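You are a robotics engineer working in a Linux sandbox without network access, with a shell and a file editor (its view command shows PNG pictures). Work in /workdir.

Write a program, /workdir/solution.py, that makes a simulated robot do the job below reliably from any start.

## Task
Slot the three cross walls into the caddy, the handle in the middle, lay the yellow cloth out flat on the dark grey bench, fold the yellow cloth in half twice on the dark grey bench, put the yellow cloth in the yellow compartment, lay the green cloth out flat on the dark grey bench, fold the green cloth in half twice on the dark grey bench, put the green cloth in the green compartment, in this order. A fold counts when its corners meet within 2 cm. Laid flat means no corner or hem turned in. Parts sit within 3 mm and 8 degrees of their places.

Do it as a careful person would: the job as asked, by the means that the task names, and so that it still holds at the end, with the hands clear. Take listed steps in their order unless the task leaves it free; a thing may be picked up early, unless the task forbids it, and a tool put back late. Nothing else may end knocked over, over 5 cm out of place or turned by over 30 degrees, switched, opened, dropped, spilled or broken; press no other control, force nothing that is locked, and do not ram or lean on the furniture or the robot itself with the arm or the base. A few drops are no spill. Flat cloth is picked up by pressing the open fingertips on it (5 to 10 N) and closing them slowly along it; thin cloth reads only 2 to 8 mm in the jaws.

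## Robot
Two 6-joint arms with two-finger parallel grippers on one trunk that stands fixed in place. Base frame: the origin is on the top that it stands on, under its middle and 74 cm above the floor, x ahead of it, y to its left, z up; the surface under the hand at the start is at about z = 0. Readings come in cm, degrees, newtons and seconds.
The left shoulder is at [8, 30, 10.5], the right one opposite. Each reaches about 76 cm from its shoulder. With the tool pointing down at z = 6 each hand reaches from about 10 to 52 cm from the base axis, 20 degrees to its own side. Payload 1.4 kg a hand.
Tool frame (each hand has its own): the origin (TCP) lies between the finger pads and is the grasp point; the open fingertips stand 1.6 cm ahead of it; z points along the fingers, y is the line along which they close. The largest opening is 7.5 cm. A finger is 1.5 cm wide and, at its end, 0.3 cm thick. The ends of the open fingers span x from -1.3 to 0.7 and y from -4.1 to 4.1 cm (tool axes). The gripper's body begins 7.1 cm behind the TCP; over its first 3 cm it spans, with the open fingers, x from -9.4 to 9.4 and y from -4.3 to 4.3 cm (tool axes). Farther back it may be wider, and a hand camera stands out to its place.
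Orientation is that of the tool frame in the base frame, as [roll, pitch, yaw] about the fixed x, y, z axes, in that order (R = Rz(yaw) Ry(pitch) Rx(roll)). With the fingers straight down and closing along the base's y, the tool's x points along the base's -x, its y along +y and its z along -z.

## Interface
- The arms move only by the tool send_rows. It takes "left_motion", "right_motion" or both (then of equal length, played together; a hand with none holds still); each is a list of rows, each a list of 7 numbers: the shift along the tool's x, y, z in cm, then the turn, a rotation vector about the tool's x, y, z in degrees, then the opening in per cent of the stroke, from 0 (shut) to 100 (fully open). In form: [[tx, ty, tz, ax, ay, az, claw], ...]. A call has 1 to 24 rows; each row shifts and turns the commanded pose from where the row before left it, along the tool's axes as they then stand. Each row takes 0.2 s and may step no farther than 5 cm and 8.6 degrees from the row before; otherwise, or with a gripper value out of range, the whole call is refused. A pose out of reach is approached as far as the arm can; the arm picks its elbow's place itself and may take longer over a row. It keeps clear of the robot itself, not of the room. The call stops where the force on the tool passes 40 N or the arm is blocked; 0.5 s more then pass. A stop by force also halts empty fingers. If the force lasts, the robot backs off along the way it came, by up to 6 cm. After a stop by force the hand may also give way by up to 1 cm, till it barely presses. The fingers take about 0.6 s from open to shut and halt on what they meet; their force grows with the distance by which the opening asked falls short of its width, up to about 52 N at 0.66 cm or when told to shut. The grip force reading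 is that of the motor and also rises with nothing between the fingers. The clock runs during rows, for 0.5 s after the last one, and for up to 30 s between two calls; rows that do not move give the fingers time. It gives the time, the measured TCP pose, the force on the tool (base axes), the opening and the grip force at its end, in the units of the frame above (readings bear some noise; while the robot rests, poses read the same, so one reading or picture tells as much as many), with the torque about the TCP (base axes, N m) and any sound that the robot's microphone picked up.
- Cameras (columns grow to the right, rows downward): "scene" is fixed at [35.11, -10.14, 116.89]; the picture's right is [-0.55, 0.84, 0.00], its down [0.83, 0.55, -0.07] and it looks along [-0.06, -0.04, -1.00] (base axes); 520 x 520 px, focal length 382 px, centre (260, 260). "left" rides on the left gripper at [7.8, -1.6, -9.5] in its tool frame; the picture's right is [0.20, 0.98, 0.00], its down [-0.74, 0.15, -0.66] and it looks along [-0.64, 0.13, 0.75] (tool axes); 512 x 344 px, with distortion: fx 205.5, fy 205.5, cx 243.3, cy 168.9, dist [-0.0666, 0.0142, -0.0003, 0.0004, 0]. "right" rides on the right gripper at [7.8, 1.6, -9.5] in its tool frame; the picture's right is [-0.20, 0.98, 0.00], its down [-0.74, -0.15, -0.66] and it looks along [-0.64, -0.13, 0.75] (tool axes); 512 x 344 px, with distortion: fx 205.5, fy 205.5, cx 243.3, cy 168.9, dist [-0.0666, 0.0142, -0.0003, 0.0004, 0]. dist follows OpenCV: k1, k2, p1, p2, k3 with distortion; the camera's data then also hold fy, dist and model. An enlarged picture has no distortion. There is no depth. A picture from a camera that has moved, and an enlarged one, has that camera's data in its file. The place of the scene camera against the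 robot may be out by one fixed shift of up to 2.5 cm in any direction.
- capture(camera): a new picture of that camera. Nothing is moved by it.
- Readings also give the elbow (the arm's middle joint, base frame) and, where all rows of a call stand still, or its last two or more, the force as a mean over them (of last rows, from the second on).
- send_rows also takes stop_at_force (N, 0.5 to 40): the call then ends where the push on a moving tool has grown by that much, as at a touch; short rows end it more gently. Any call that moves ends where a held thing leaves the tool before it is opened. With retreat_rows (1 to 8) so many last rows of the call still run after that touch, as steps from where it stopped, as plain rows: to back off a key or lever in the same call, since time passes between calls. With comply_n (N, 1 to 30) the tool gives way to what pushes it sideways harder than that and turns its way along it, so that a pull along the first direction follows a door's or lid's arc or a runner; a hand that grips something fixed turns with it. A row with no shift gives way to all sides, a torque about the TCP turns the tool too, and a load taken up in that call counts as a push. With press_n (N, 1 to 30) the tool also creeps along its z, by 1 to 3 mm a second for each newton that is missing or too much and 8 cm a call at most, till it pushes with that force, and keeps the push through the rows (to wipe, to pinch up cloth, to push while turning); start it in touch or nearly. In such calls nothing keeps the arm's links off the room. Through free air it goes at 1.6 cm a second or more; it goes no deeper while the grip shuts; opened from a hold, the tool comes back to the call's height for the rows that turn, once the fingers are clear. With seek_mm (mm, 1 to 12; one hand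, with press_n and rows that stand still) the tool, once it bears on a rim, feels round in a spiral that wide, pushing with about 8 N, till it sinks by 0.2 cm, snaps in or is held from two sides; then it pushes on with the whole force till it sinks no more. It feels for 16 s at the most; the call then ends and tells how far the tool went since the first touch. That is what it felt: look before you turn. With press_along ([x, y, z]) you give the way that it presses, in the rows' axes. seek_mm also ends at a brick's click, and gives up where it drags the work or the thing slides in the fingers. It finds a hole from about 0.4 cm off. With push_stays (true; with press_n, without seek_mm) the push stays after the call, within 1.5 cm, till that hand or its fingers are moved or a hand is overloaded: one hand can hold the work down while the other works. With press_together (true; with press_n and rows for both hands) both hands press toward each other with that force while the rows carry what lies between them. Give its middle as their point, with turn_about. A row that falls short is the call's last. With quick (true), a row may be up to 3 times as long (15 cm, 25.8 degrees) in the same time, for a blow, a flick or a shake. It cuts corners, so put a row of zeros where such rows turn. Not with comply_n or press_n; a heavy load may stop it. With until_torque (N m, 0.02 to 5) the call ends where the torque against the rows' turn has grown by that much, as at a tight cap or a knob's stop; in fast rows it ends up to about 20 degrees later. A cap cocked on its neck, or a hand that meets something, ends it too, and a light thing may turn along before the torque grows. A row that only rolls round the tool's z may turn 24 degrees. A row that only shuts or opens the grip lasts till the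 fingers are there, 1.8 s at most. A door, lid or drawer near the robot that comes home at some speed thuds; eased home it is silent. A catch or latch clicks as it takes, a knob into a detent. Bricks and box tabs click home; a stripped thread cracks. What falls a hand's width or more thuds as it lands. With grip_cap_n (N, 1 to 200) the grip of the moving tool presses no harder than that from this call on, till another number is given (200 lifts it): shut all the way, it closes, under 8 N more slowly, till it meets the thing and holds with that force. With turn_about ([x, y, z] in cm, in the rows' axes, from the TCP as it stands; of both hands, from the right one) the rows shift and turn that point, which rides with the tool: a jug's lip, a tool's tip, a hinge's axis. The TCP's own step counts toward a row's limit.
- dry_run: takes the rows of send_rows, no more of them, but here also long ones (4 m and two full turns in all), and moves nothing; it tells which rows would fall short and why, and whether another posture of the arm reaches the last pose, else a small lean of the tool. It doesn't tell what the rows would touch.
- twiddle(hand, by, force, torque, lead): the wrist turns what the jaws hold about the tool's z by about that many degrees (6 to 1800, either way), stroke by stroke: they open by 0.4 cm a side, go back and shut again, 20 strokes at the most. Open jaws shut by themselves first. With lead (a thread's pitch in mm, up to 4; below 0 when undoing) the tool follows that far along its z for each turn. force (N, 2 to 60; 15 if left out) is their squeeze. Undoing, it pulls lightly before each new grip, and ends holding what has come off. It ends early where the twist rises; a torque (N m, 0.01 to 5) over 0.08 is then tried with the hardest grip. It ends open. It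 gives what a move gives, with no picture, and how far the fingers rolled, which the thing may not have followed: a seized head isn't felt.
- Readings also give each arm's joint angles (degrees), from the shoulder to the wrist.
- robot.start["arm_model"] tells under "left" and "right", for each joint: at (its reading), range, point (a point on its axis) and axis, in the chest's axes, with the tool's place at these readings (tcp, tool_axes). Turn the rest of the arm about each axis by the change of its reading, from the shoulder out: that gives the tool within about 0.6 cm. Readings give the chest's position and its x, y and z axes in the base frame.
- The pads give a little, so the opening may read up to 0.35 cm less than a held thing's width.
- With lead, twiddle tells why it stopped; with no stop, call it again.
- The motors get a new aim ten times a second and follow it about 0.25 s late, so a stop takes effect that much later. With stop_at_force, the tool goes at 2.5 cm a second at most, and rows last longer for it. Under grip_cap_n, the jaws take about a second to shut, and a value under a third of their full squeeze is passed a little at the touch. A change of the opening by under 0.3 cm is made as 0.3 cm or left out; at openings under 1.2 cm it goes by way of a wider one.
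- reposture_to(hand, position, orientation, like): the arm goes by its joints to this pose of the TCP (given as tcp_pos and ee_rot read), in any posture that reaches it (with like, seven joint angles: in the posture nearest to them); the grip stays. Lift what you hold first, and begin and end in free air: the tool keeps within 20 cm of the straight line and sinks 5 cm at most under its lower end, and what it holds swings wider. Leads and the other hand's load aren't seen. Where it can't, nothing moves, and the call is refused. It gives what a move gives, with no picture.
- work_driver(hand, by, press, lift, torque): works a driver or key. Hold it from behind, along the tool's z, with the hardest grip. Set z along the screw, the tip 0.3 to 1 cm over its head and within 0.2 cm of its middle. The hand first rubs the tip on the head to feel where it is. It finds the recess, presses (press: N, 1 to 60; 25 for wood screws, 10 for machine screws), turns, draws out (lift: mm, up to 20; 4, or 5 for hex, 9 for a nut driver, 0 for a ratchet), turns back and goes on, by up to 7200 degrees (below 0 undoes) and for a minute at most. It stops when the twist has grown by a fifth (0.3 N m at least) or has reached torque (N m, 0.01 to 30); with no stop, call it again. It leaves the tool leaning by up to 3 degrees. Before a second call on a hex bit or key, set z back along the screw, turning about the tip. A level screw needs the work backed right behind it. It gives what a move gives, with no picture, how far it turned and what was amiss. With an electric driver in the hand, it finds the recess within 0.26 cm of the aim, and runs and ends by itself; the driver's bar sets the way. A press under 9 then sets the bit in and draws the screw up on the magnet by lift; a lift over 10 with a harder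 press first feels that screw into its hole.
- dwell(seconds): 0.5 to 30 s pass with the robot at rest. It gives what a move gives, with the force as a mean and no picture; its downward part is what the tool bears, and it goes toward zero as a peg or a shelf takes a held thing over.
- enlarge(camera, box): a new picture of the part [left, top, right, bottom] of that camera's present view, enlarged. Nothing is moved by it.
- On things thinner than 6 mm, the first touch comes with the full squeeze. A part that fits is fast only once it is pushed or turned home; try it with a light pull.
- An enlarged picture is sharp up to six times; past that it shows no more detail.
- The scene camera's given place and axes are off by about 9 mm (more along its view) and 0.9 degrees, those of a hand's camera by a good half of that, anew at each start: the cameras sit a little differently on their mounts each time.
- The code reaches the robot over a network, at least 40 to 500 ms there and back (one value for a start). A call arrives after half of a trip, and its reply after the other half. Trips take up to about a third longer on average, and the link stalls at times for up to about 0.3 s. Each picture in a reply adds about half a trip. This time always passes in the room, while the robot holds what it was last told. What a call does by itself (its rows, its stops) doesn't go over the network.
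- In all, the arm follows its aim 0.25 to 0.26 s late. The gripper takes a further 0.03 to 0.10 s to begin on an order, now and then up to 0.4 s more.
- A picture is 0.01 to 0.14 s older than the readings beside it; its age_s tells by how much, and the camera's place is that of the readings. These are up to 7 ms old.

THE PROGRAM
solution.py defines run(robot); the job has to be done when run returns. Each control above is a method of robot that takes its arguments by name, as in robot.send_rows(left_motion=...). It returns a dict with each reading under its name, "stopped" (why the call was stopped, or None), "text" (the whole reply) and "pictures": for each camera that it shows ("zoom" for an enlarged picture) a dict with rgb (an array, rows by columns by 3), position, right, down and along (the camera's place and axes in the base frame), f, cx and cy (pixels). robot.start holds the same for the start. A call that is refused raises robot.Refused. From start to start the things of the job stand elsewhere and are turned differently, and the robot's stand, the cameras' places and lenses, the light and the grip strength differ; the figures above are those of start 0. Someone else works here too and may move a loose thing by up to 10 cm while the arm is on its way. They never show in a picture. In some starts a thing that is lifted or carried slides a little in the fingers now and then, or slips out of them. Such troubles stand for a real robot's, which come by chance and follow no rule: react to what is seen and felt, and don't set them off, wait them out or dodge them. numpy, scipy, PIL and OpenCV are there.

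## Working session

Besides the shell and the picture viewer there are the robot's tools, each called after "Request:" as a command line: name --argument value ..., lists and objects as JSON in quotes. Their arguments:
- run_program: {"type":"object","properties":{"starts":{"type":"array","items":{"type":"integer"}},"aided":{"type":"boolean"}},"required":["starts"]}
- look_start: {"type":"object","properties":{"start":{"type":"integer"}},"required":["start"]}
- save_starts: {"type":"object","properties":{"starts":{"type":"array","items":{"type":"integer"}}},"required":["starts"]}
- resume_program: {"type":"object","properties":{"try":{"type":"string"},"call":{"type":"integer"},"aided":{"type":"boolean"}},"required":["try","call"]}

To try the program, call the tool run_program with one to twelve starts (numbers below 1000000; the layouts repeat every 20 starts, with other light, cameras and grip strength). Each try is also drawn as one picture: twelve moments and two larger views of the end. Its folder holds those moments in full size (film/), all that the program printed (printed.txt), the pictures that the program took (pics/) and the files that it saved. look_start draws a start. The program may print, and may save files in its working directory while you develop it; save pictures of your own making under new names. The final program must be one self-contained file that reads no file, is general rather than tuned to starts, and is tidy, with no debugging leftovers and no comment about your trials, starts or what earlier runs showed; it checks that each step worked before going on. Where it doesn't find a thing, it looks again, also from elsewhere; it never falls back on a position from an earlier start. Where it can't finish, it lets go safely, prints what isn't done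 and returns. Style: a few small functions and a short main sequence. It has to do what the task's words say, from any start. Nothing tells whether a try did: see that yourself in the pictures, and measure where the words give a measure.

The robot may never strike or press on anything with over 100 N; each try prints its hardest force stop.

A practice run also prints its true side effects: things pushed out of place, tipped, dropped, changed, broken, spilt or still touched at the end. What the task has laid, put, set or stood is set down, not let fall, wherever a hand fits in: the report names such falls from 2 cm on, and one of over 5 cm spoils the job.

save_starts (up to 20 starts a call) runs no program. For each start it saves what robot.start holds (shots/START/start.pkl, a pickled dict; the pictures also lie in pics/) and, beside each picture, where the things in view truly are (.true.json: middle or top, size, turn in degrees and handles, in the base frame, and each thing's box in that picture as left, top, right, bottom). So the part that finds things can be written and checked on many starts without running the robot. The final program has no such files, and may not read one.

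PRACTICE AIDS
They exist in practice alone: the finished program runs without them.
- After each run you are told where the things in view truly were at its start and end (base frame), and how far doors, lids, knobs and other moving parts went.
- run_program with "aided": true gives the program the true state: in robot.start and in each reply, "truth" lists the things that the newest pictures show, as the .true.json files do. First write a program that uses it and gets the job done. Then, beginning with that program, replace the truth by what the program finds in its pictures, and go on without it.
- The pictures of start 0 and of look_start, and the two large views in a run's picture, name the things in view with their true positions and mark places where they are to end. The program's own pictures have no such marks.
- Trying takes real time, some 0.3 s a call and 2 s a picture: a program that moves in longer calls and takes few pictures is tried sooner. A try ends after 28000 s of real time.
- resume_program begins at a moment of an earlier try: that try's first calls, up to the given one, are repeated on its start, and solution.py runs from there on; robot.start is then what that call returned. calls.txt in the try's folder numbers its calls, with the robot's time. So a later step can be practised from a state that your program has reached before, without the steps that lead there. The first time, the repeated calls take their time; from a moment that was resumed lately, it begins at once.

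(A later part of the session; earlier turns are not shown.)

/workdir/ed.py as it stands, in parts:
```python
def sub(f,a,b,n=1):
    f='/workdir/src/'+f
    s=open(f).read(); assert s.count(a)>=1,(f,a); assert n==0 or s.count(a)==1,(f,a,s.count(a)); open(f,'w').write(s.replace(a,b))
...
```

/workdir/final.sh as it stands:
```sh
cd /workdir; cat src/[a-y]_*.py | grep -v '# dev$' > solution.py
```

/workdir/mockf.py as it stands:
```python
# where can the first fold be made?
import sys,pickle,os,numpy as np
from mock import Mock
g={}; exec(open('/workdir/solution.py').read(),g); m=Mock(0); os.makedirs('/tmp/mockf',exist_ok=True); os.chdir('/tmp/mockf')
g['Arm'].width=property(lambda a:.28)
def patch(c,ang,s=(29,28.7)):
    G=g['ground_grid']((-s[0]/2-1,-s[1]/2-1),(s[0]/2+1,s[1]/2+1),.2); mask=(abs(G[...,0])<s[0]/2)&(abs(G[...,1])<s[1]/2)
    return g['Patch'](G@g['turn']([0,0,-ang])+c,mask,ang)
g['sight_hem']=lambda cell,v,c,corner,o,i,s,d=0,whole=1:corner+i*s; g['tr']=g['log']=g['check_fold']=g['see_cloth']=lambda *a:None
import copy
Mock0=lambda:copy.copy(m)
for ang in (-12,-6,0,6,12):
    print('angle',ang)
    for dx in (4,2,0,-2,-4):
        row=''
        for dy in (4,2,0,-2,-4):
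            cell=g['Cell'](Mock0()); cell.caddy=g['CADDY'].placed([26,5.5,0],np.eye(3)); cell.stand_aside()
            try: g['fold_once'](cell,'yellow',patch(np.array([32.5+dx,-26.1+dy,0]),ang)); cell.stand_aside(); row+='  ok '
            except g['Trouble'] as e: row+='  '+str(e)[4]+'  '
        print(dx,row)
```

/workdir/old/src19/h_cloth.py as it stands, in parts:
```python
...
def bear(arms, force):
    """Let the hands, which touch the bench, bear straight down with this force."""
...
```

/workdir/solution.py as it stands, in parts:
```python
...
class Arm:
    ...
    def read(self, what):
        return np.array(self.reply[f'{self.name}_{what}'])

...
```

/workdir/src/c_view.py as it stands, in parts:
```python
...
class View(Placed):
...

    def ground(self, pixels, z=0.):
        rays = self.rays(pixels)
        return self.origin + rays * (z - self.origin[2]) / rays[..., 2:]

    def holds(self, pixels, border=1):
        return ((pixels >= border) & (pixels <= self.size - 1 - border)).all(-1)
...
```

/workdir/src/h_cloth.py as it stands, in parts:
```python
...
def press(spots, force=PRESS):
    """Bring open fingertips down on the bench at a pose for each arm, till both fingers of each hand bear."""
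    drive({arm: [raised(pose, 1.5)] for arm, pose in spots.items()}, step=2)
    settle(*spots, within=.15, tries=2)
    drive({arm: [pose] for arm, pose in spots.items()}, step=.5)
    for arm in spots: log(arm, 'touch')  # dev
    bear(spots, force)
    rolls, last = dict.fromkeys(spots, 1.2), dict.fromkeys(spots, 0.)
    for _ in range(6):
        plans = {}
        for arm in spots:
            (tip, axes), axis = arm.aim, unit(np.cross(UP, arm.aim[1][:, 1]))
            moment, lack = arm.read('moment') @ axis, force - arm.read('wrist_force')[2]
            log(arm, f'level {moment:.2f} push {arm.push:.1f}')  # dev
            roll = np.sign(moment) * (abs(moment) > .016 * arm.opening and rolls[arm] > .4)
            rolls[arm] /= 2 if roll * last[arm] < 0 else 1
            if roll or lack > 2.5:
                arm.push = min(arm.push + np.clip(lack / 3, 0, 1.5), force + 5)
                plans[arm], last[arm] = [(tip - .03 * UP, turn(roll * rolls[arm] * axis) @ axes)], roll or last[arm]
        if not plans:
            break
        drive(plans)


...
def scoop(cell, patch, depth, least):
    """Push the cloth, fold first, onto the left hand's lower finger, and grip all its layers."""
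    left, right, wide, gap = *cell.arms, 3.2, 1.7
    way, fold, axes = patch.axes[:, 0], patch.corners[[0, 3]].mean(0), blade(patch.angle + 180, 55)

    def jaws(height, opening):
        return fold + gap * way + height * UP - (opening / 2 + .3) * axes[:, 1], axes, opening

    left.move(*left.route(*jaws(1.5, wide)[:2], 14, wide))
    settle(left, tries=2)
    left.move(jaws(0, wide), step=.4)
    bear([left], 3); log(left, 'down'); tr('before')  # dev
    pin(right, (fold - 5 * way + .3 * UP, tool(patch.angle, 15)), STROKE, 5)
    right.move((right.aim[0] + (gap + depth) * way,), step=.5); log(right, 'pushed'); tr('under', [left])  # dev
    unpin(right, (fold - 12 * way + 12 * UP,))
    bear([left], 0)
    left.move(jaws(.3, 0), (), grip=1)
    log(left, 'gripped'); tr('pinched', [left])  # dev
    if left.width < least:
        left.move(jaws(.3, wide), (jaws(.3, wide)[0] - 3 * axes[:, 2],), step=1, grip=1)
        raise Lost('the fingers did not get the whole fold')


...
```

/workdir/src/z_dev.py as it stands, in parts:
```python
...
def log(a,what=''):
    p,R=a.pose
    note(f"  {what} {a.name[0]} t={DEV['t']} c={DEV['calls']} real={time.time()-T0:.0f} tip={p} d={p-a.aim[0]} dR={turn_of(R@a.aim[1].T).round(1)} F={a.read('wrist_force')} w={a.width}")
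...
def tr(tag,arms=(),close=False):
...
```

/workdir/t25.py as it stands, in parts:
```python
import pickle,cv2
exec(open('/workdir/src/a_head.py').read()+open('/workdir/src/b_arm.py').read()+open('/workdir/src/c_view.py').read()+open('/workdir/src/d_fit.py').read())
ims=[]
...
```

```bash
cd /workdir; cp -r src old/src21; PYTHONPATH=. python3 - <<'E'
from ed import *
sub('h_cloth.py', "    bear([left], 3); log(left, 'down'); tr('before')  # dev\n", "    bear([left], 3)\n    log(left, 'down'); tr('before')  # dev\n")
sub('h_cloth.py', "step=.5); log(right, 'pushed'); tr('under', [left])  # dev\n", "step=.5)\n    log(right, 'pushed'); tr('under', [left])  # dev\n")
sub('c_view.py', '''    def ground(self, pixels, z=0.):
        rays = self.rays(pixels)
        return self.origin + rays * (z - self.origin[2]) / rays[..., 2:]

''', '')
E
grep -n '\.ground(' src/*.py e43.py mockc.py mockf.py; cat src/z_dev.py; cat src/g_walls.py
```

```text
import sys, time, pickle, builtins, traceback
np.set_printoptions(precision=2, suppress=True, linewidth=200)
T0=time.time(); DEV={'n':0,'truth':{},'t':0,'calls':0}
def note(*a): builtins.print(*a,file=open('log.txt','a'))
def A(*v): return np.array(v,float)
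class Spy:
    def __init__(s,robot): s.r=robot; s.start=robot.start; s.Refused=robot.Refused; s.see(robot.start)
    def see(s,r):
        if r.get('truth') is not None and r.get('pictures'):
            DEV['truth']=r['truth']
            for t in r['truth']:
                if t['name'] in ('cloth caddy','wall rest'):
                    now=np.r_[t['centre'][:2],t['yaw']]; old=DEV.setdefault(t['name'],now)
                    if dist(now,old)>.45 or abs(wrap(now[2]-old[2]))>1.5: note('   SHIFT',t['name'],old,now,'call',DEV['calls']); DEV[t['name']]=now
        DEV['t']=r.get('t',DEV['t'])
    def __getattr__(s,k):
        def f(**kw):
            DEV['calls']+=1
            r=getattr(s.r,k)(**kw); s.see(r)
            if r.get('stopped'): note('   STOP',DEV['calls'],str(r['stopped'])[:150])
            if 'out of reach' in r.get('text',''): note('   TEXT',DEV['calls'],[l[:500] for l in r['text'].split('\n') if 'reach' in l])
            return r
        return f
def log(a,what=''):
    p,R=a.pose
    note(f"  {what} {a.name[0]} t={DEV['t']} c={DEV['calls']} real={time.time()-T0:.0f} tip={p} d={p-a.aim[0]} dR={turn_of(R@a.aim[1].T).round(1)} F={a.read('wrist_force')} w={a.width}")
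def things(name): return [t for t in DEV['truth'] if t['name']==name]
def true_wall(cell,goal):
    W=things('end wall')+things('handle wall'); C=things('cloth caddy')
    if not W or not C: return None
    w=min(W,key=lambda t:dist(t['centre'],goal.origin)); c=C[0]; R=turn(wrap(c['yaw']-90,180)*UP)
    d=(A(*w['centre'])-at(c['centre']))@R; d[0]=wrap(d[0],PITCH); d[2]-=.5+w['size'][2]/2
    return f"{d} yaw {wrap(w['yaw']-c['yaw'],180):.0f} tilt {w['tilt']} z {w['foot_top_z']} caddy {c['centre'][:2]} {c['yaw']}"
def keep_image(im,tag=''):
    DEV['n']+=1; cv2.imwrite(f"k{DEV['n']:03d}_{DEV['calls']}{tag}.jpg",np.ascontiguousarray(im[...,::-1]))
def keep(v,bodies,others=()):
    im=v.rgb.copy()
    for b in bodies:
        for u in outline(v,b,list(others),.4)[1]:
            x,y=u.round().astype(int); im[y,x]=(255,0,255)
    keep_image(im)
def safe(f,*a,**k):
    try: return f(*a,**k)
    except Trouble as e: note('   TROUBLE',e)
def true_cloth(cell,colour,patch=None):
    T=things(colour+' cloth'); C=things('cloth caddy') or [DEV.get('cad')]
    if not T: return 'unseen'
    c=DEV['cad']=C[0]; t=T[0]
    P=np.array([carried((A(*p),np.eye(3)),(at(c['centre']),turn(wrap(c['yaw']-90,180)*UP)),cell.caddy.pose)[0] for p in t['own_corners']])
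    D=sorted(np.linalg.norm(a-b) for a,b in itertools.combinations(P,2))
    s=f"TRUE open {t['lies_open']} top {t['top_z']} d {A(*D).round(1)} corners {' '.join(str(p.round(1)) for p in P)}"
    if patch is not None and D[0]>20: s+=f" err {A(*[min(dist(p,q) for p in P) for q in patch.corners]).round(1)}"
    return s
PAR={}
def keep_patch(v,patch,marks=None):
    DEV['view']=v; g=ground_grid(patch.origin-22,patch.origin+22,.11)[::-1,::-1]; im=v.sample(g)
    if marks is None and patch.size.max()<18: cv2.imwrite(f"p{DEV['n']+1:03d}.png",v.sample(patch.origin+ground_grid((-10,-10),(10,10),.07,.5)@patch.axes.T)[...,::-1])
    for c in patch.corners if marks is None else marks: cv2.circle(im,tuple(int(x) for x in ((g[0,0]-c)[1::-1]/.11)),3,(255,0,255),1)
    keep_image(im,'c' if marks is None else 'n')
class _P(pickle.Pickler):
    def persistent_id(s,o):
        if isinstance(o,type) and globals().get(o.__name__) is o: return o.__name__
        if isinstance(o,Spy): return 'ROBOT'
def _new(c): return c.__new__(c)
class _P2(_P):
    def reducer_override(s,o):
        if not isinstance(o,type) and globals().get(type(o).__name__) is type(o): return (object.__new__,(type(o),),o.__dict__)
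        return NotImplemented
def mark(cell,name,**extra):
    note(f"## {name} call {DEV['calls']+DEV.get('base',0)} t={DEV['t']}")
    with open(f'cp_{name}.pkl','wb') as f: _P2(f).dump((cell,extra,DEV['calls']+DEV.get('base',0),DEV.get('cad')))
def restore(robot,run,name):
    spy=Spy(robot)
    class U(pickle.Unpickler):
        def persistent_load(s,k): return spy if k=='ROBOT' else globals()[k]
    import glob
    cell,extra,DEV['base'],DEV['cad']=U(open(f'/workdir/runs/{run}/cp_{name}.pkl','rb')).load()
    for a in cell.arms: a.__dict__.setdefault('push',0.)
    DEV["cell"]=cell; return cell,extra
def true_corners(cell,colour):
    T=things(colour+' cloth'); C=things('cloth caddy') or [DEV.get('cad')]
    if not T: return None
    c=DEV['cad']=C[0]
    return np.array([carried((A(*p),np.eye(3)),(at(c['centre']),turn(wrap(c['yaw']-90,180)*UP)),cell.caddy.pose)[0] for p in T[0]['own_corners']])
def zoom(arm,tag):
    p=arm.pose[0]; keep_image(look(arm,np.array([p+A(x,y,z) for x in (-7,7) for y in (-4,4) for z in (-3,3)])).rgb,tag)
def tr(tag,arms=(),close=False):
    import json
    frame=DEV['F']
    cell=DEV['cell']; colour=DEV['colour']
    for a in arms:
        if close and len(arms)>1: zoom(a,tag[:2]+a.name[0])
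        else: keep_image(look(a).rgb,tag[:2]+a.name[0])
    if not things(colour+' cloth') or (not arms and tag in ('ironed',)): cell.overhead()
    P=true_corners(cell,colour)
    if P is None: return note('  ',tag,'unseen')
    T=turn(frame[1]*UP); P=(P-at(frame[0]))@T
    D=sorted(np.linalg.norm(a-b) for a,b in itertools.combinations(P,2))
    note(f"   {tag:8s} w {A(*[a.width for a in cell.arms])} d {A(*D).round(1)} P {' '.join(str(p.round(1)) for p in P)}")
    d=dict(tag=tag,stage=DEV.get('stage'),colour=colour,par=dict(PAR),n=DEV['n'],P=P,tips=[(a.pose[0]-at(frame[0]))@T for a in cell.arms],w=[a.width for a in cell.arms],top=things(colour+' cloth')[0]['top_z'])
    open('rec.jsonl','a').write(json.dumps(d,default=lambda o:np.round(o,2).tolist())+'\n')
def resume(robot,runs):
    import glob,re
    t=robot.start['t']; c=[]
    for r in runs:
        for f in glob.glob(f'/workdir/runs/{r}_start*/log.txt'):
            for m in re.finditer(r'^## (\S+) call (\d+) t=(\S+)',open(f).read(),re.M): c.append((abs(float(m[3])-t),f.split('/')[-2],m[1]))
    _,run,name=min(c); note('resumed',run,name,t,_)
    cell,extra=restore(robot,run,name); DEV['colour']='green' if 'green' in name else 'yellow'
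    return cell,extra,run,name
CHOICES={}
def stage(cell,colour,name,**extra):
    DEV['colour'],DEV['stage'],DEV['cap']=colour,name,200; PAR.clear()
    PAR.update({k:v[DEV['rng'].integers(len(v))] for k,v in CHOICES.get(name,{}).items()}); note('PAR',name,PAR)
    mark(cell,colour+'_'+name,**extra)
main=run
def run(robot):
    DEV['rng']=np.random.default_rng(int(robot.start['pictures']['scene']['rgb'].astype(int).sum()))
    main(Spy(robot))


# ---------------------------------------------------------------- the walls

HOVER, WALL_OPENING, WALL_WIDTHS = 4.6, 2.6, (.25, .7)
BACK = -15.  # the hand keeps in front of this x, clear of the room's wall


def holds_wall(arm):
    return arm.opening == 0 and WALL_WIDTHS[0] < arm.width < WALL_WIDTHS[1]


def plan_grasp(cell, wall, goal):
    """The cost, the hand's pose on the wall and the turns of wall and goal, for the best grasp that suits both; or None."""
    arm, found = cell.right, []
    spots = [(0, 0, 3.7), (2, 0, 3.7)] if wall.high[:, 2].max() > 4 else [(0, 0, 1.8)]
    for spot, lean, *flips in itertools.product(spots, range(0, 46, 3), (0, 180), (0, 180)):
        grasp = np.array(spot), tool(0, lean)
        ends = [(body.origin, body.axes @ turn(flip * UP)) for body, flip in zip((wall, goal), flips)]
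        poses = [carried(grasp, ORIGIN, end) for end in ends]
        margin = min(arm.margin(*raised(pose, height)) for pose in poses for height in (0, HOVER + 1))
        lenses = [arm.eye.carried(ORIGIN, pose).origin for pose in poses]
        room = min(min(dist(lens, arm.base) - 9.8, cell.caddy.gap(lens) - 3) for lens in lenses)
        if margin > 4 and room > 0:
            found.append((lean + 30 * spot[0] + 10 * max(2 - room, 0) + max(18 - margin, 0), grasp, *flips))
    return min(found, key=lambda plan: plan[0], default=None)


def grip(arm, holder, pose, look_at, opening, widths):
    """Close the fingers at `pose` on a part of `holder`, corrected by what `look_at` makes of the hand's picture."""
    arm.move(*arm.route(*raised(pose, HOVER), 12, opening))
    pose = carried(pose, holder.pose, look_at(look(arm)).pose)
    arm.move(*arm.route(*raised(pose, 2.5), 0)[-2:], step=2)
    arm.move(pose, step=1.3)
    settle(arm, tries=1)
    log(arm, 'before grip')  # dev
    arm.move((None, None, 0), (None, None, 0), grip=1.5)
    log(arm, 'gripped')  # dev
    if not widths[0] < arm.width < widths[1]:
        arm.move((None, None, opening), ())
        raise Lost('the fingers missed')
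    return pose


def watch_slot(cell, goal):
    """Bring the left camera to where it sees the slot from the side, and find the caddy in its picture."""
    arm, corners = cell.left, np.r_[goal.corners(), goal.corners() + 7 * UP]
    arm.move(*arm.route(*viewpoint(arm, corners, lambda way: 2 * min(abs(way @ goal.axes[:, 1]), .7), clear=13), 13, 0))
    cell.watched = cell.caddy
    for points, off in ((None, .6), (np.r_[corners + 5 * X, corners - 5 * X], .15)):
        view = look(arm, points)
        cell.watched, share = fit(view, cell.watched, freedoms(view.origin, off * np.eye(3), 2 * off * np.eye(3)), cell.screens())
        note(f'   watch share {share:.2f} {cell.watched.origin - cell.caddy.origin} {turn_of(cell.watched.axes @ cell.caddy.axes.T)}')  # dev
        keep(view, [cell.watched], cell.screens())  # dev
    if share < SEEN:
        raise Lost('the caddy is not where it was')
    if max(map(dist, cell.watched.corners(), cell.caddy.corners())) > .7:
        cell.caddy = upright(cell.watched)


def tilted(wall, pivot, angle):
    return wall.carried((pivot, np.eye(3)), (pivot, turn(angle * wall.axes[:, 1])))


def sight_wall(cell, wall, caddy, doubt=1., guesses=None):
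    """The wall, which is in or over the caddy, where the left camera shows it along its length and in height."""
    corners = np.r_[wall.corners() + max(doubt, 1) * UP, wall.corners() * [1, 1, 0]]
    view = look(cell.left, np.r_[corners + 4 * X, corners - 4 * X])
    others = [wall.carried(caddy.pose, cell.watched.pose), *cell.screens()]
    fits = [fit(view, cell.watched, on_bench(cell.watched, off, off), others) for off in (.04, .4)]
    cell.watched = fits[fits[1][1] > 1.15 * fits[0][1]][0]
    keep(view, [cell.watched], others)  # dev
    view, pivot, (along, across, up) = view.carried(cell.watched.pose, caddy.pose), cell.right.pose[0], wall.axes.T
    ways = freedoms(pivot, [.6 * doubt * along, .03 * across, .4 * doubt * up], [2.5 * doubt * across, .2 * up])
    found, share = wall, 0.
    for i, guess in enumerate(guesses or [tilted(wall, pivot, angle * doubt) for angle in (0, -3, 3, -7, 7, -11, 11)]):
        if guesses or i < 3 or share < 1.5 * SEEN:
            found, share = max((found, share), fit(view, guess, ways, [caddy, *cell.screens()]), key=lambda each: each[1])
    note(f'   shares {fits[0][1]:.2f} {fits[1][1]:.2f} {share:.2f} moved {(found.origin - wall.origin) @ wall.axes} {turn_of(wall.axes.T @ found.axes)}')  # dev
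    keep(view, [found], [caddy] + cell.screens())  # dev
    if share < SEEN:
        raise Lost('the wall is not to be seen')
    return found


def in_plane(wall, goal):
    """The wall, put in the plane of its slot."""
    tip, axes = carried(wall.pose, goal.pose, ORIGIN)
    return wall.placed(*carried((tip * [1, 0, 1], turn(turn_of(axes) * Y)), ORIGIN, goal.pose))


def offset_of(wall, goal):
    """How far the wall's worse end is from its goal along its length, across it and in height."""
    return np.abs([(wall.point(end, 0, 0) - goal.point(end, 0, 0)) @ goal.axes for end in (-10, 10)]).max(0)


def level_wall(cell, wall, gripped):
    """Press a wall that has tilted in the fingers on a free part of the bench, till it sits level again."""
    def room(stand):
        return min(body.gap(stand.point(x, 0, 2)) for body in (cell.caddy, cell.rest) for x in range(-18, 13, 3))

    arm, level = cell.right, wall.placed(gripped.axes @ (wall.origin @ wall.axes), gripped.axes)
    stands = [level.placed(at(arm.base + 32 * heading(angle)), turn(angle * UP)) for angle in range(30, -31, -5)]
    pose = carried(ORIGIN, level.pose, max(stands, key=lambda stand: min(room(stand), 6)).pose)
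    note('  levelling', pose[0])  # dev
    arm.move(*arm.route(*raised(pose, 7), pose[0][2] + 11), step=2.5, spin=5)
    arm.move(pose, step=.7)
    bear([arm], PRESS)
    log(arm, 'levelled')  # dev
    bear([arm], 0)
    return level


def align_wall(cell, wall, goal):
    """Bring the held wall right over its slot; gives the wall in the hand's axes and the caddy as the hand sees it."""
    arm = cell.right
    for attempt in range(5):
        caddy, pose = cell.locate(look(arm), cell.caddy, [wall.carried(ORIGIN, arm.pose)]), arm.pose
        if attempt == 1:
            wall = sight_wall(cell, wall.carried(ORIGIN, pose), caddy).carried(pose, ORIGIN)
        held, over = wall.carried(ORIGIN, pose), goal.placed(*raised(goal.carried(cell.caddy.pose, caddy.pose).pose, HOVER))
        note(f'  align off {offset_of(held, over)} true {true_wall(cell, goal)}')  # dev
        if attempt and (offset_of(held, over) < (.25, .2, .6)).all():
            break
        arm.move(carried(pose, held.pose, over.pose), step=1.5, spin=3)
        settle(arm, within=.1, tries=2)
    return wall, caddy


def enter_slot(cell, wall, seat, caddy, drift, twist):
    """Lower the held wall, swaying it across the slot's mouth; tells whether both its ends went in."""
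    arm, across = cell.right, seat.axes[:, 1]
    tip, axes = carried(ORIGIN, wall.pose, seat.pose)
    arm.move((tip + 2 * UP - drift * across, axes), step=.5)
    log(arm, 'mouth')  # dev
    sways = (1.9, 1, 1), (1.8, -1, -1), (1.7, 1, -1), (1.6, -1, 1), (1.3, 0, 0), (.9, 0, 0)
    arm.move(*[(tip + height * UP + (.45 * sway - drift) * across, turn(twist * swing * UP) @ axes)
               for height, sway, swing in sways], step=.4)
    log(arm, 'half down')  # dev
    if arm.pose[0][2] > tip[2] + 2.1:
        return False
    seen = sight_wall(cell, in_plane(wall.carried(ORIGIN, arm.pose), seat), caddy)
    note(f'  half off {offset_of(seen, seat)} {(seen.origin - seat.origin) @ seat.axes} true {true_wall(cell, seat)}')  # dev
    return offset_of(seen, seat)[2] < 2.1


def sink_wall(cell, wall, goal, seat):
    """Let the wall sink in its slots; while one end stays up, shift it toward the other. Tells whether it is home."""
    arm = cell.right
    for _ in range(4):
        arm.move((None, None, WALL_OPENING), (), raised(carried(ORIGIN, wall.pose, seat.pose), .4), grip=1)
        caddy = cell.locate(look(arm), cell.caddy, [seat])
        seat = goal.carried(cell.caddy.pose, caddy.pose)
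        perched = [tilted(seat.placed(seat.point(-.3 * end, 0, 0), seat.axes), seat.point(9 * end, 0, 0), 3.1 * end) for end in (-1, 1)]
        seen = sight_wall(cell, seat, caddy, .45, [seat, *perched, seat.placed(*raised(seat.pose, 1))])
        back, front = (seen.point(end, 0, 0)[2] - seat.origin[2] for end in (-9, 9))
        note(f'  sunk {back:.2f} {front:.2f} {(seen.origin - seat.origin) @ seat.axes} true {true_wall(cell, seat)}')  # dev
        if max(back, front) < .5:
            return True
        arm.move(raised(carried(ORIGIN, wall.pose, seat.pose), .4))
        arm.move((None, None, 0), (), grip=1.5)
        arm.move((arm.aim[0] + .8 * np.sign(back - front) * seat.axes[:, 0],), (), step=.2)
    return False


def seat_wall(cell, gripped, index, flip):
    """Bring a wall (given in the hand's axes, as it was gripped) home in its slot."""
    watch_slot(cell, cell.slot(index))
    arm, goal, wall, drift = cell.right, cell.slot(index, flip), gripped, 0.
    tip, axes = carried(ORIGIN, wall.pose, goal.pose)
    arm.move(*arm.route(tip + (HOVER + 3) * UP, axes, tip[2] + 10), step=2.5, spin=5)
    if not holds_wall(arm):
        arm.move((tip + HOVER * UP, None, WALL_OPENING))
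        if sink_wall(cell, wall, goal, goal.carried(cell.caddy.pose, cell.locate(look(arm), cell.caddy, [goal]).pose)):
            return
        arm.move((tip + (HOVER + 1) * UP,), step=1)
    for attempt in range(9):
        arm.move((), (), (), ())
        held = wall.carried(ORIGIN, arm.pose)
        wall = sight_wall(cell, held, cell.locate(look(arm), cell.caddy, [held]), 2.5).carried(arm.pose, ORIGIN)
        if np.linalg.norm(turn_of(gripped.axes.T @ wall.axes)) > 6.5:
            wall = level_wall(cell, wall, gripped)
            tip, axes = carried(ORIGIN, wall.pose, goal.pose)
            arm.move(*arm.route(tip + (HOVER + 3) * UP, axes, tip[2] + 10), step=2.5, spin=5)
            continue
        wall, caddy = align_wall(cell, wall, goal)
        seat = goal.carried(cell.caddy.pose, caddy.pose)
        if enter_slot(cell, wall, seat, caddy, drift, min(2 * attempt, 2.5)) and sink_wall(cell, wall, goal, seat):
            return
        held = wall.carried(ORIGIN, arm.pose)
        seat = goal.carried(cell.caddy.pose, cell.locate(look(arm), cell.caddy, [held]).pose)
        drift = np.clip(drift + .6 * (held.origin - seat.origin) @ seat.axes[:, 1], -.6, .6)
        note(f'  stuck drift {drift:.2f} true {true_wall(cell, goal)}')  # dev
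        tip, axes = carried(ORIGIN, wall.pose, seat.pose)
        arm.move((tip + 2 * UP, axes), (tip + (HOVER + 1) * UP,), step=1)
    raise Trouble('a wall does not go down in its slot')


def choose_wall(cell, index):
    """The place in the rest of a wall for this slot, and the plan for it; an awkward rest is set straight first."""
    for attempt in range(2):
        plans = {place: plan for place in cell.waiting if bool(place) == bool(index)
                 if (plan := plan_grasp(cell, PLACES[place].placed(cell.rest.point(0, place, .5), cell.rest.axes), cell.slot(index)))}
        if plans:
            return min(plans.items(), key=lambda item: item[1][0])
        if attempt or not index:
            raise Trouble('no grasp suits both the rest and the slot')
        place = at([30, cell.caddy.origin[1] - 25])
        move_rest(cell, place, [angle for angle in range(0, 360, 20)
                                if plan_grasp(cell, END_WALL.placed(place + .5 * UP, turn(angle * UP)), cell.slot(index))])


def take_wall(cell, index):
    """Lift a wall for this slot out of the rest; gives it in the hand's axes, and the turn that it is to have in the slot."""
    arm = cell.right
    place, (_, grasp, turned, flip) = choose_wall(cell, index)
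    note(f'== slot {index} place {place} grasp {grasp[0]} lean {np.degrees(np.arcsin(grasp[1][0, 2])):.0f}')  # dev
    start = cell.rest.point(0, place, .5), cell.rest.axes @ turn(turned * UP)
    pose = grip(arm, cell.rest, carried(grasp, ORIGIN, start), lambda view: cell.locate(view, cell.rest, [cell.caddy]),
                WALL_OPENING, WALL_WIDTHS)
    arm.move(raised(pose, HOVER), step=1.5)
    cell.waiting.remove(place)
    cell.rest = rest_with(cell.waiting).placed(*cell.rest.pose)
    return PLACES[place].carried(grasp, ORIGIN), flip


def slot_wall(cell, index):
    """Take a wall from the rest and put it in this slot."""
    wall, flip = cell.persist(take_wall, index)
    cell.persist(seat_wall, wall, index, flip)
    cell.right.move(raised(cell.right.aim, 6), step=2)
    cell.slotted.append(index)
    note(f'  released {true_wall(cell, cell.slot(index))}')  # dev


def move_rest(cell, place, angles=range(0, 360, 15)):
    """Carry the rest, by one of its rails, to this place and one of these angles."""
    arm, rest, found = cell.right, cell.rest, []
    for rail, yaw, lean, goal in itertools.product((-4.8, 4.8), (-90, 90), (0, 10, 20), [turn(a * UP) for a in angles]):
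        grasp = np.array([rail, 0, .75]), tool(yaw, lean)
        poses = [carried(grasp, ORIGIN, end) for end in (rest.pose, (place, goal))]
        margin = min(arm.margin(*pose) for pose in poses)
        room = min(min(dist(pose[0], arm.base) - 6, dist(arm.eye.carried(ORIGIN, pose).origin, arm.base)) for pose in poses)
        rolls = [arm.attitude(*pose)[2] for pose in poses]
        back = min(tip[0] - abs(axes[0]) @ [9.4, 4.3, 0] for tip, axes in poses)
        found.append((min(margin, 6) + min(room, 14) + 3 * min(back - BACK, 0) - lean / 10 - np.ptp(rolls) / 90, len(found), *poses))
    _, _, start, end = max(found)
    note(f'== move rest {start[0]} {arm.attitude(*start)} -> {end[0]} {arm.attitude(*end)}')  # dev
    pose = grip(arm, rest, start, lambda view: cell.locate(view, rest, [cell.caddy]), 3.6, (1.2, 2))
    try:
        arm.move(*arm.route(*raised(end, 1), 2.6), step=2, spin=4)
        arm.move(raised(end, -.1), step=.8)
    finally:
        cell.rest = upright(rest.carried(start, arm.pose))
        arm.move((at(arm.aim[0], end[0][2] - .1),), (None, None, 3.6), (None, None, 3.6), (at(arm.aim[0], 6.7),), step=2, grip=1)
        cell.rest = upright(cell.locate(look(arm), cell.rest, [cell.caddy]))
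    if dist(cell.rest.origin, place) > 2.5 or min(abs(wrap(bearing(cell.rest.axes[:, 0]) - angle)) for angle in angles) > 15:
        raise Lost('the wall rest did not get to its place')


def park_rest(cell):
    """Clear the bench for folding: the empty rest goes behind the right arm."""
    cell.persist(move_rest, at(cell.right.base - [16, 10.7, 0]))


def return_rest(cell):
    cell.persist(move_rest, at(cell.home.origin), [bearing(cell.home.axes[:, 0])])
```

```bash
cd /workdir; cat src/d_fit.py src/e_calibrate.py
```

```text
# ---------------------------------------------------------------- finding the plywood parts

BENCH, WOOD, LIT_WOOD, CUT, YELLOW, GREEN, HIDDEN = range(7)
COLOURS = np.array([[120, 117, 125], [140, 110, 55], [220, 180, 105], [62, 44, 38], [220, 178, 50], [85, 145, 85], [0, 0, 0.]])
CONTRAST = np.array([[.25, .25, .25], [1, -1, 0], [.5, .5, -1]]).T
PITCH = 18.8
SEEN = .17  # the share of its edges that a picture must show of a thing


class Body(Placed):
    """A thing made of boxes (x, y and z range, and what its x, y and z faces show)."""

    def __init__(self, boxes):
        self.boxes, (self.origin, self.axes) = boxes, ORIGIN
        spans = np.sort(np.array([box[:3] for box in boxes], float))
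        self.low, self.high, self.faces = spans[..., 0], spans[..., 1], np.array([box[3] for box in boxes])

    def point(self, *local):
        return self.origin + self.axes @ np.array(local, float)

    def corners(self):
        return np.array([self.point(*p) for p in itertools.product(*zip(self.low.min(0), self.high.max(0)))])

    def gap(self, point):
        local = (point - self.origin) @ self.axes
        return np.linalg.norm(local - np.clip(local, self.low, self.high), axis=1).min()

    def cast(self, origin, rays):
        """How far each ray goes to this body, and what it meets there."""
        start, rays = (origin - self.origin) @ self.axes, (rays @ self.axes)[:, None] + 1e-9
        a, b = (self.low - start) / rays, (self.high - start) / rays
        near = np.minimum(a, b)
        depth = np.where((near.max(-1) < np.maximum(a, b).min(-1)) & (near.max(-1) > 0), near.max(-1), np.inf)
        box, each = depth.argmin(1), np.arange(len(depth))
        return depth[each, box], self.faces[box, near[each, box].argmax(-1)]

    def edges(self, step):
        """Points along all box edges, and the edges' directions."""
        points, ways = [], []
        for low, high in zip(self.low, self.high):
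            for k in range(3):
                count = int(round((high[k] - low[k]) / step))
                spans = [(low[i], high[i]) if high[i] - low[i] > .05 else (high[i],) for i in range(3)]
                spans[k] = low[k] + (np.arange(count) + .5) / max(count, 1) * (high[k] - low[k])
                grid = np.stack(np.meshgrid(*spans), -1).reshape(-1, 3)
                points.append(grid)
                ways.append(np.tile(np.eye(3)[k], (len(grid), 1)))
        return self.origin + np.concatenate(points) @ self.axes.T, np.concatenate(ways) @ self.axes.T


UPRIGHT = (CUT, WOOD, CUT)
CADDY = Body([((-20.2, 20.2), (-9.2, 9.2), (0, .5), (CUT, WOOD, LIT_WOOD)),
              ((.35, 18.5), (-9.1, 9.1), (.5, .52), (YELLOW,) * 3), ((-18.5, -.35), (-9.1, 9.1), (.5, .52), (GREEN,) * 3)]
             + [(x, (side * 9.2, side * 9.7), z, UPRIGHT) for side in (-1, 1)
                for x, z in [((-20.2, 20.2), (0, 1.5))] + [((end * a, end * b), (1.5, 4)) for end in (-1, 1)
                                                           for a, b in ((.3, PITCH - .3), (PITCH + .3, 20.2))]])
END_WALL = Body([((-9.1, 9.1), (-.25, .25), (0, 1), UPRIGHT), ((-10.1, 10.1), (-.25, .25), (1, 3.5), UPRIGHT)])
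HANDLE_WALL = Body(END_WALL.boxes + [((-3.45, 3.45), (-.25, .25), (5.3, 6.2), (HIDDEN, WOOD, CUT)),
                                     ((-4.2, 4.2), (-.25, .25), (3.5, 4.4), (HIDDEN, WOOD, CUT))]
                   + [((side * 2.6, side * 3.7), (-.25, .25), (4.4, 5.3), (HIDDEN, WOOD, HIDDEN)) for side in (-1, 1)])
REST = Body([((-5.6, 5.6), (-4.3, 4.3), (0, .5), (CUT, CUT, WOOD))]
            + [((side * 4, side * 5.6), (-4.3, 4.3), (.5, 1.5), (WOOD, WOOD, WOOD)) for side in (-1, 1)])
EMPTY_REST = Body([((-5.6, 5.6), (-4.3, 4.3), (0, .5), (CUT, CUT, LIT_WOOD))]
                  + [((side * 4, side * 5.6), (end * a, end * b), (.5, 1.5), (WOOD, CUT, LIT_WOOD))
                     for side in (-1, 1) for end in (-1, 1) for a, b in ((.3, 2.9), (3.5, 4.3))])
PLACES = {-3.2: END_WALL, 0: HANDLE_WALL, 3.2: END_WALL}


def rest_with(places):
    """The rest with walls standing at these places across it."""
    walls = [(x, np.add(y, place), np.add(z, .5), faces) for place in places for x, y, z, faces in PLACES[place].boxes]
    return Body(REST.boxes + walls) if walls else EMPTY_REST


def hand_of(arm):
    """The gripper, as something that hides what is behind it."""
    half = arm.width / 2
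    return Body([((back, .9), (side * (half - .1), side * (half + thick)), z, (HIDDEN,) * 3) for side in (-1, 1)
                 for back, thick, z in ((-1.5, .9, (-2, .2)), (-2.2, 1.5, (-4.5, -2)), (-4, 2.6, (-9, -4.5)))]
                + [((-4.5, 1.5), (-5.5, 5.5), (-20, -8.5), (HIDDEN,) * 3)]).placed(*arm.pose)


def outline(view, body, others, step):
    """The edge points of `body` that show: points, pixels, normals in the picture and the change of colour there."""
    points, ways = body.edges(step)
    pixels = view.pixels(points)
    along = view.pixels(points + .05 * ways) - pixels
    normals = along[:, ::-1] * [1, -1] / (np.linalg.norm(along, axis=1, keepdims=True) + 1e-9)
    depth = (points - view.origin) @ view.axes[:, 2]
    keep = view.holds(pixels, 3) & (depth > 2)
    points, pixels, normals, depth = points[keep], pixels[keep], normals[keep], depth[keep]
    seen, near = [], []
    for side in (-.3, .3):
        rays = view.rays(pixels + side * normals)
        ranges, faces = np.array([b.cast(view.origin, rays) for b in (body, *others)]).transpose(1, 0, 2)
        near.append(ranges.min(0))
        seen.append(np.where(np.isinf(near[-1]), BENCH, faces[ranges.argmin(0), np.arange(len(rays))]).astype(int))
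    keep = (seen[0] != seen[1]) & (np.maximum(*seen) < HIDDEN) & (abs(np.minimum(*near) - depth) < .25)
    before, after = COLOURS[seen[0][keep]], COLOURS[seen[1][keep]]
    change = (after - before) @ CONTRAST / (before + after).mean(1, keepdims=True) * 2
    return points[keep], pixels[keep], normals[keep], change


def edge_strength(view, pixels, normals, change, offsets, blur):
    """How well the picture shows each expected edge at each offset along its normal."""
    image = view.rgb.astype(np.float32)
    spots = (pixels[:, None] + offsets[:, None] * normals[:, None]).astype(np.float32)
    profiles = cv2.remap(cv2.GaussianBlur(image, (0, 0), .5), spots[..., 0], spots[..., 1], cv2.INTER_CUBIC,
                         borderMode=cv2.BORDER_REPLICATE)
    spacing = offsets[1] - offsets[0]
    light = ndimage.gaussian_filter1d(profiles.mean(-1), 6 * blur / spacing, axis=1) + 10
    slope = ndimage.gaussian_filter1d(profiles, blur / spacing, axis=1, order=1) @ CONTRAST / (light[..., None] * spacing)
    size = np.linalg.norm(change, axis=1)
    match = np.einsum('nlk,nk->nl', slope, change / size[:, None])
    match -= .5 * np.sqrt(np.maximum((slope ** 2).sum(-1) - match ** 2, 0))
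    return np.tanh(np.maximum(match, 0) * 2.5 * (blur + 1) / size[:, None])


def freedoms(pivot, shifts=(), turns=()):
    """Ways in which a body may be off, one usual error each: rows of (turn in radians, shift of the base's origin)."""
    return np.array([np.r_[0, 0, 0, shift] for shift in shifts]
                    + [np.r_[np.radians(t), np.cross(pivot, np.radians(t))] for t in turns])


def fit(view, body, ways, others=(), step=.6):
    """Move `body` in the given ways till its edges lie on those in the picture; gives it and the share found."""
    rng, amounts, spread = np.random.default_rng(0), np.zeros(len(ways)), np.eye(len(ways))
    for blur in (5, 2.5, 1.2, .8, .8):
        points, pixels, normals, change = outline(view, body, others, step * (2 if blur > 2 else 1))
        if len(points) < 12:
            return body, 0.
        motion = np.cross(ways[:, None, :3], points) + ways[:, None, 3:]
        slopes = ((view.pixels(points + .01 * motion) - pixels) * normals).sum(-1) / .01
        offsets = np.arange(-24, 24.1) * blur / 2
        strength, each = edge_strength(view, pixels, normals, change, offsets, blur), np.arange(len(points))
        move = np.zeros(len(ways))
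        if blur > 1:
            wide = ndimage.gaussian_filter1d(strength, 1.5, axis=1)
            wide[:, [0, -1]] = 0
            spread = np.linalg.inv(np.eye(len(ways)) / 2 + slopes @ slopes.T / len(points) / (6 * blur) ** 2)
            for _ in range(10):
                tries = rng.multivariate_normal(move, spread, 500)
                score = wide[each, np.clip(np.rint(tries @ slopes * 2 / blur) + 24, 0, 48).astype(int)].mean(1)
                elite = tries[np.argsort(-score + .003 * ((tries + amounts) ** 2).sum(1))[:40]]
                move, spread = elite.mean(0), .8 * np.cov(elite.T) + .2 * spread
        for width in (2 * blur, 1.3 * blur, blur):
            pull = strength ** 3 * np.exp(-.5 * ((offsets - (move @ slopes)[:, None]) / (2 * width)) ** 2)
            peak = np.clip(pull.argmax(1), 3, 45)[:, None] + np.arange(-3, 4)
            mass = strength[each[:, None], peak] ** 4 + 1e-12
            found = (mass * offsets[peak]).sum(1) / mass.sum(1)
            weight = np.minimum(strength[each, peak[:, 3]] * 2, 1) ** 2 / (1 + ((found - move @ slopes) / width) ** 2) ** 2
            information = (slopes * weight) @ slopes.T / (2 * blur ** 2)
            move = np.linalg.solve(information + np.eye(len(ways)), (slopes * weight) @ found / (2 * blur ** 2) - amounts)
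        amounts += move
        twist = move @ ways
        rotation, middle = Rotation.from_rotvec(twist[:3]).as_matrix(), points.mean(0)
        body = body.placed(middle + np.cross(twist[:3], middle) + twist[3:] + rotation @ (body.origin - middle),
                           rotation @ body.axes)
    return body, float(weight.mean())


def on_bench(body, shift, turn_by, rise=0., tilt=0.):
    """The ways in which a thing that stands on the bench may seem to be off."""
    return freedoms(body.origin, np.diag([shift, shift, rise]), np.diag([tilt, tilt, turn_by]))


def upright(body):
    return body.placed(at(body.origin), turn(bearing(body.axes[:, 0]) * UP))


def tints(view):
    """How yellow, how green and how brown each pixel is, from 0 to 1."""
    r, g, b = cv2.GaussianBlur(view.rgb.astype(np.float32), (0, 0), .7).transpose(2, 0, 1)
    warm, green = (np.minimum(r, g) - b) / (np.maximum(r, g) + 20), (g - np.maximum(r, b)) / (g + 20)
    return {'yellow': np.clip((warm - .2) / .12, 0, 1) * (r > .92 * g) * (g > .68 * r),
            'green': np.clip((green - .06) / .08, 0, 1),
            'brown': np.clip(((r - b) / (r + 20) - .1) / .1, 0, 1) * (r > g)}


def ground_grid(low, high, cell, z=0.):
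    x, y = np.meshgrid(np.arange(low[0], high[0], cell), np.arange(low[1], high[1], cell), indexing='ij')
    return np.stack([x, y, np.full_like(x, z)], -1)


def within(local, half_x, half_y, middle_x=0.):
    return 1. * (abs(local[..., 0] - middle_x) < half_x) * (abs(local[..., 1]) < half_y)


def best_match(grid, maps, pattern, reach, angles):
    """The place, turn and score at which `pattern` (a weight for each map, from a thing's own x and y) fits best."""
    cell = grid[1, 0, 0] - grid[0, 0, 0]
    reach = round(reach / cell) * cell
    around, found = ground_grid((-reach, -reach), (reach + cell / 2,) * 2, cell), []
    for angle in angles:
        weights = pattern(around @ turn(angle * UP))
        score = sum(cv2.filter2D(np.float32(m), -1, np.float32(w), borderType=cv2.BORDER_CONSTANT) for m, w in zip(maps, weights))
        spot = np.unravel_index(score.argmax(), score.shape)
        found.append((score[spot] / np.maximum(weights, 0).sum(), angle, spot))
    score, angle, spot = max(found)
    return at(grid[spot]), angle, score


def spot_caddy(view):
    """The caddy's rough place, from its two coloured floors."""
    def pattern(local):
        ring = within(local, 25, 14.5) - within(local, 21.5, 11)
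        return [within(local, 9, 9, side * PITCH / 2) - ring for side in (1, -1)]

    grid, tint = ground_grid((-15, -45), (65, 45), 1, .5), tints(view)
    place, angle, score = best_match(grid, [view.sample(grid, tint[c]) for c in ('yellow', 'green')], pattern, 29, range(0, 360, 6))
    return CADDY.placed(place, turn(angle * UP)) if score > .4 else None


def spot_rest(view, caddy, walls, around):
    """The rest, in which walls stand at these places, turned by under a quarter from `around`; or None."""
    def pattern(local):
        def footprint(extra):
            return np.max([within(local, 5.6 + extra, 4.3 + extra)]
                          + [within(local - y * Y, 10.1 + extra, .7 + extra) for y in walls], 0)
        return [footprint(0) - .7 * (footprint(4) - footprint(1.5))]

    grid, tint = ground_grid((-15, -60), (60, 15), .5, 1.5), tints(view)
    cloth = ndimage.binary_dilation(ndimage.binary_opening(view.sample(grid, tint['yellow']) > .5, np.ones((19, 19))), iterations=12)
    brown = view.sample(grid, tint['brown']) * ~cloth * (1 - within((grid - caddy.origin) @ caddy.axes, 21, 10.5))
    for _ in range(4):
        place, angle, _ = best_match(grid, [brown], pattern, 17, around + np.arange(-90, 90, 5))
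        rest = rest_with(walls).placed(place, turn(angle * UP))
        rest, share = fit(view, rest, on_bench(rest, 1, 5), [caddy])
        if share > (SEEN if walls else 2 * SEEN):
            return rest
        brown *= np.linalg.norm(grid - place, axis=-1) > 9
    return None


# ---------------------------------------------------------------- measuring the robot's own errors

FINGER_ENDS = np.array([[.5, -3.95, 0], [.5, 3.95, 0]])
USUAL_ERROR = np.array([.3, .25, .3, 2.2, 2, 2.5, .8, .8, .25, .5, .35, .5, .35, .35, .35])


def finger_apex(image, guess):
    """The pixel of the dark fingertip that stands up near `guess` in a grey picture, or None."""
    scale, reach = 4, 30
    patch = cv2.warpAffine(image, np.c_[scale * np.eye(2), scale * (reach - guess)], (2 * scale * reach,) * 2, flags=cv2.INTER_CUBIC)
    patch = cv2.GaussianBlur(patch, (0, 0), 2)
    dark, light = np.percentile(patch[-60:], 12), np.percentile(patch[:120], 30)
    for _ in range(2):
        labels, count = ndimage.label(patch < (dark + light) / 2)
        rows, columns = np.nonzero(labels == 1 + np.argmax(np.bincount(labels[-1], minlength=count + 2)[1:]))
        if len(rows) < 500 or rows.min() < 20 or light < 1.2 * dark:
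            return None
        top, middle = rows.min(), int(columns[rows < rows.min() + 5].mean())
        light = np.median(patch[top - 16:top - 8, max(middle - 10, 0):middle + 10])
    apex = np.array([columns[rows < top + 5].mean(), top]) / scale + guess - reach
    return apex if dist(apex, guess) < 24 else None


def fingertips(arm, views):
    """The pixels of the open fingertips; blending the pictures evens out what lies behind them."""
    greys = np.float32([view.rgb.max(-1) for view in (arm.eye, *views)])
    found = [[apex for image in (greys.max(0), greys.mean(0), greys[0]) if (apex := finger_apex(image, guess)) is not None]
             for guess in arm.eye.pixels(FINGER_ENDS)]
    if not all(found):
        raise Lost(f'the {arm.name} camera does not show the fingertips')
    return np.array([np.median(apexes, axis=0) for apexes in found])


class Sighting:
    """Where one hand picture shows the caddy."""

    def __init__(self, arm, view, caddy):
        self.arm, self.view, view = arm, view, mounted(arm, view)
        body, self.share = fit(view, caddy, freedoms(view.origin, 1.8 * np.eye(3), 3 * np.eye(3)), [hand_of(arm)])
        self.seen = carried(body.pose, view.pose, ORIGIN)

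    def misfit(self, caddy):
        """How far the picture is from what the arm's errors and the caddy's place predict, in usual errors."""
        pose = self.arm.true(reading_of(self.arm, self.view))
        tip, axes = carried(pose, carried(self.seen, ORIGIN, mounted(self.arm, self.view).pose), caddy.pose)
        return np.r_[(tip - pose[0]) / .15, turn_of(axes @ pose[1].T) / .3] * (self.share > .25)


def solve_errors(arms, sightings, caddy):
    """Set the arms' errors to those that explain the sightings best; gives the caddy and each sighting's misfit."""
    tips = {arm: fingertips(arm, [s.view for s in sightings if s.arm is arm]) for arm in arms}

    def apply(x):
        for arm, error in zip(arms, x[3:].reshape(len(arms), -1)):
            arm.error = error * USUAL_ERROR
        return caddy.placed(caddy.origin + at(x), turn(x[2] * UP) @ caddy.axes)

    def misfits(x):
        body = apply(x)
        off = np.concatenate([s.misfit(body) for s in sightings]
                             + [np.ravel(true_eye(arm).pixels(FINGER_ENDS) - tips[arm]) / .4 for arm in arms])
        return np.r_[off / (1 + (off / 2) ** 2) ** .25, x[:3] / 5, x[3:]]

    caddy = apply(optimize.least_squares(misfits, np.zeros(3 + 15 * len(arms)), ftol=1e-4).x)
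    return caddy, [abs(s.misfit(caddy)).max() if s.share > .25 else np.inf for s in sightings]
```

```bash
cd /workdir; bash final.sh; python3 lint.py; python3 -c "import ast;ast.parse(open('solution.py').read())"; wc solution.py; grep -n 'note(\|log(\|tr(\|keep\b\|DEV\|stage(\|mark(' solution.py | grep -v 'str(' ; cp solution.py old/tidy1.py
```

```text
UNDEFINED side in top
UNDEFINED x in top
UNDEFINED z in top
UNDEFINED end in top
UNDEFINED a in top
UNDEFINED b in top
unused globals []
lines 1631 longest 136 dev []
 1631 10382 80328 solution.py
523:    keep = view.holds(pixels, 3) & (depth > 2)
524:    points, pixels, normals, depth = points[keep], pixels[keep], normals[keep], depth[keep]
531:    keep = (seen[0] != seen[1]) & (np.maximum(*seen) < HIDDEN) & (abs(np.minimum(*near) - depth) < .25)
532:    before, after = COLOURS[seen[0][keep]], COLOURS[seen[1][keep]]
534:    return points[keep], pixels[keep], normals[keep], change
```

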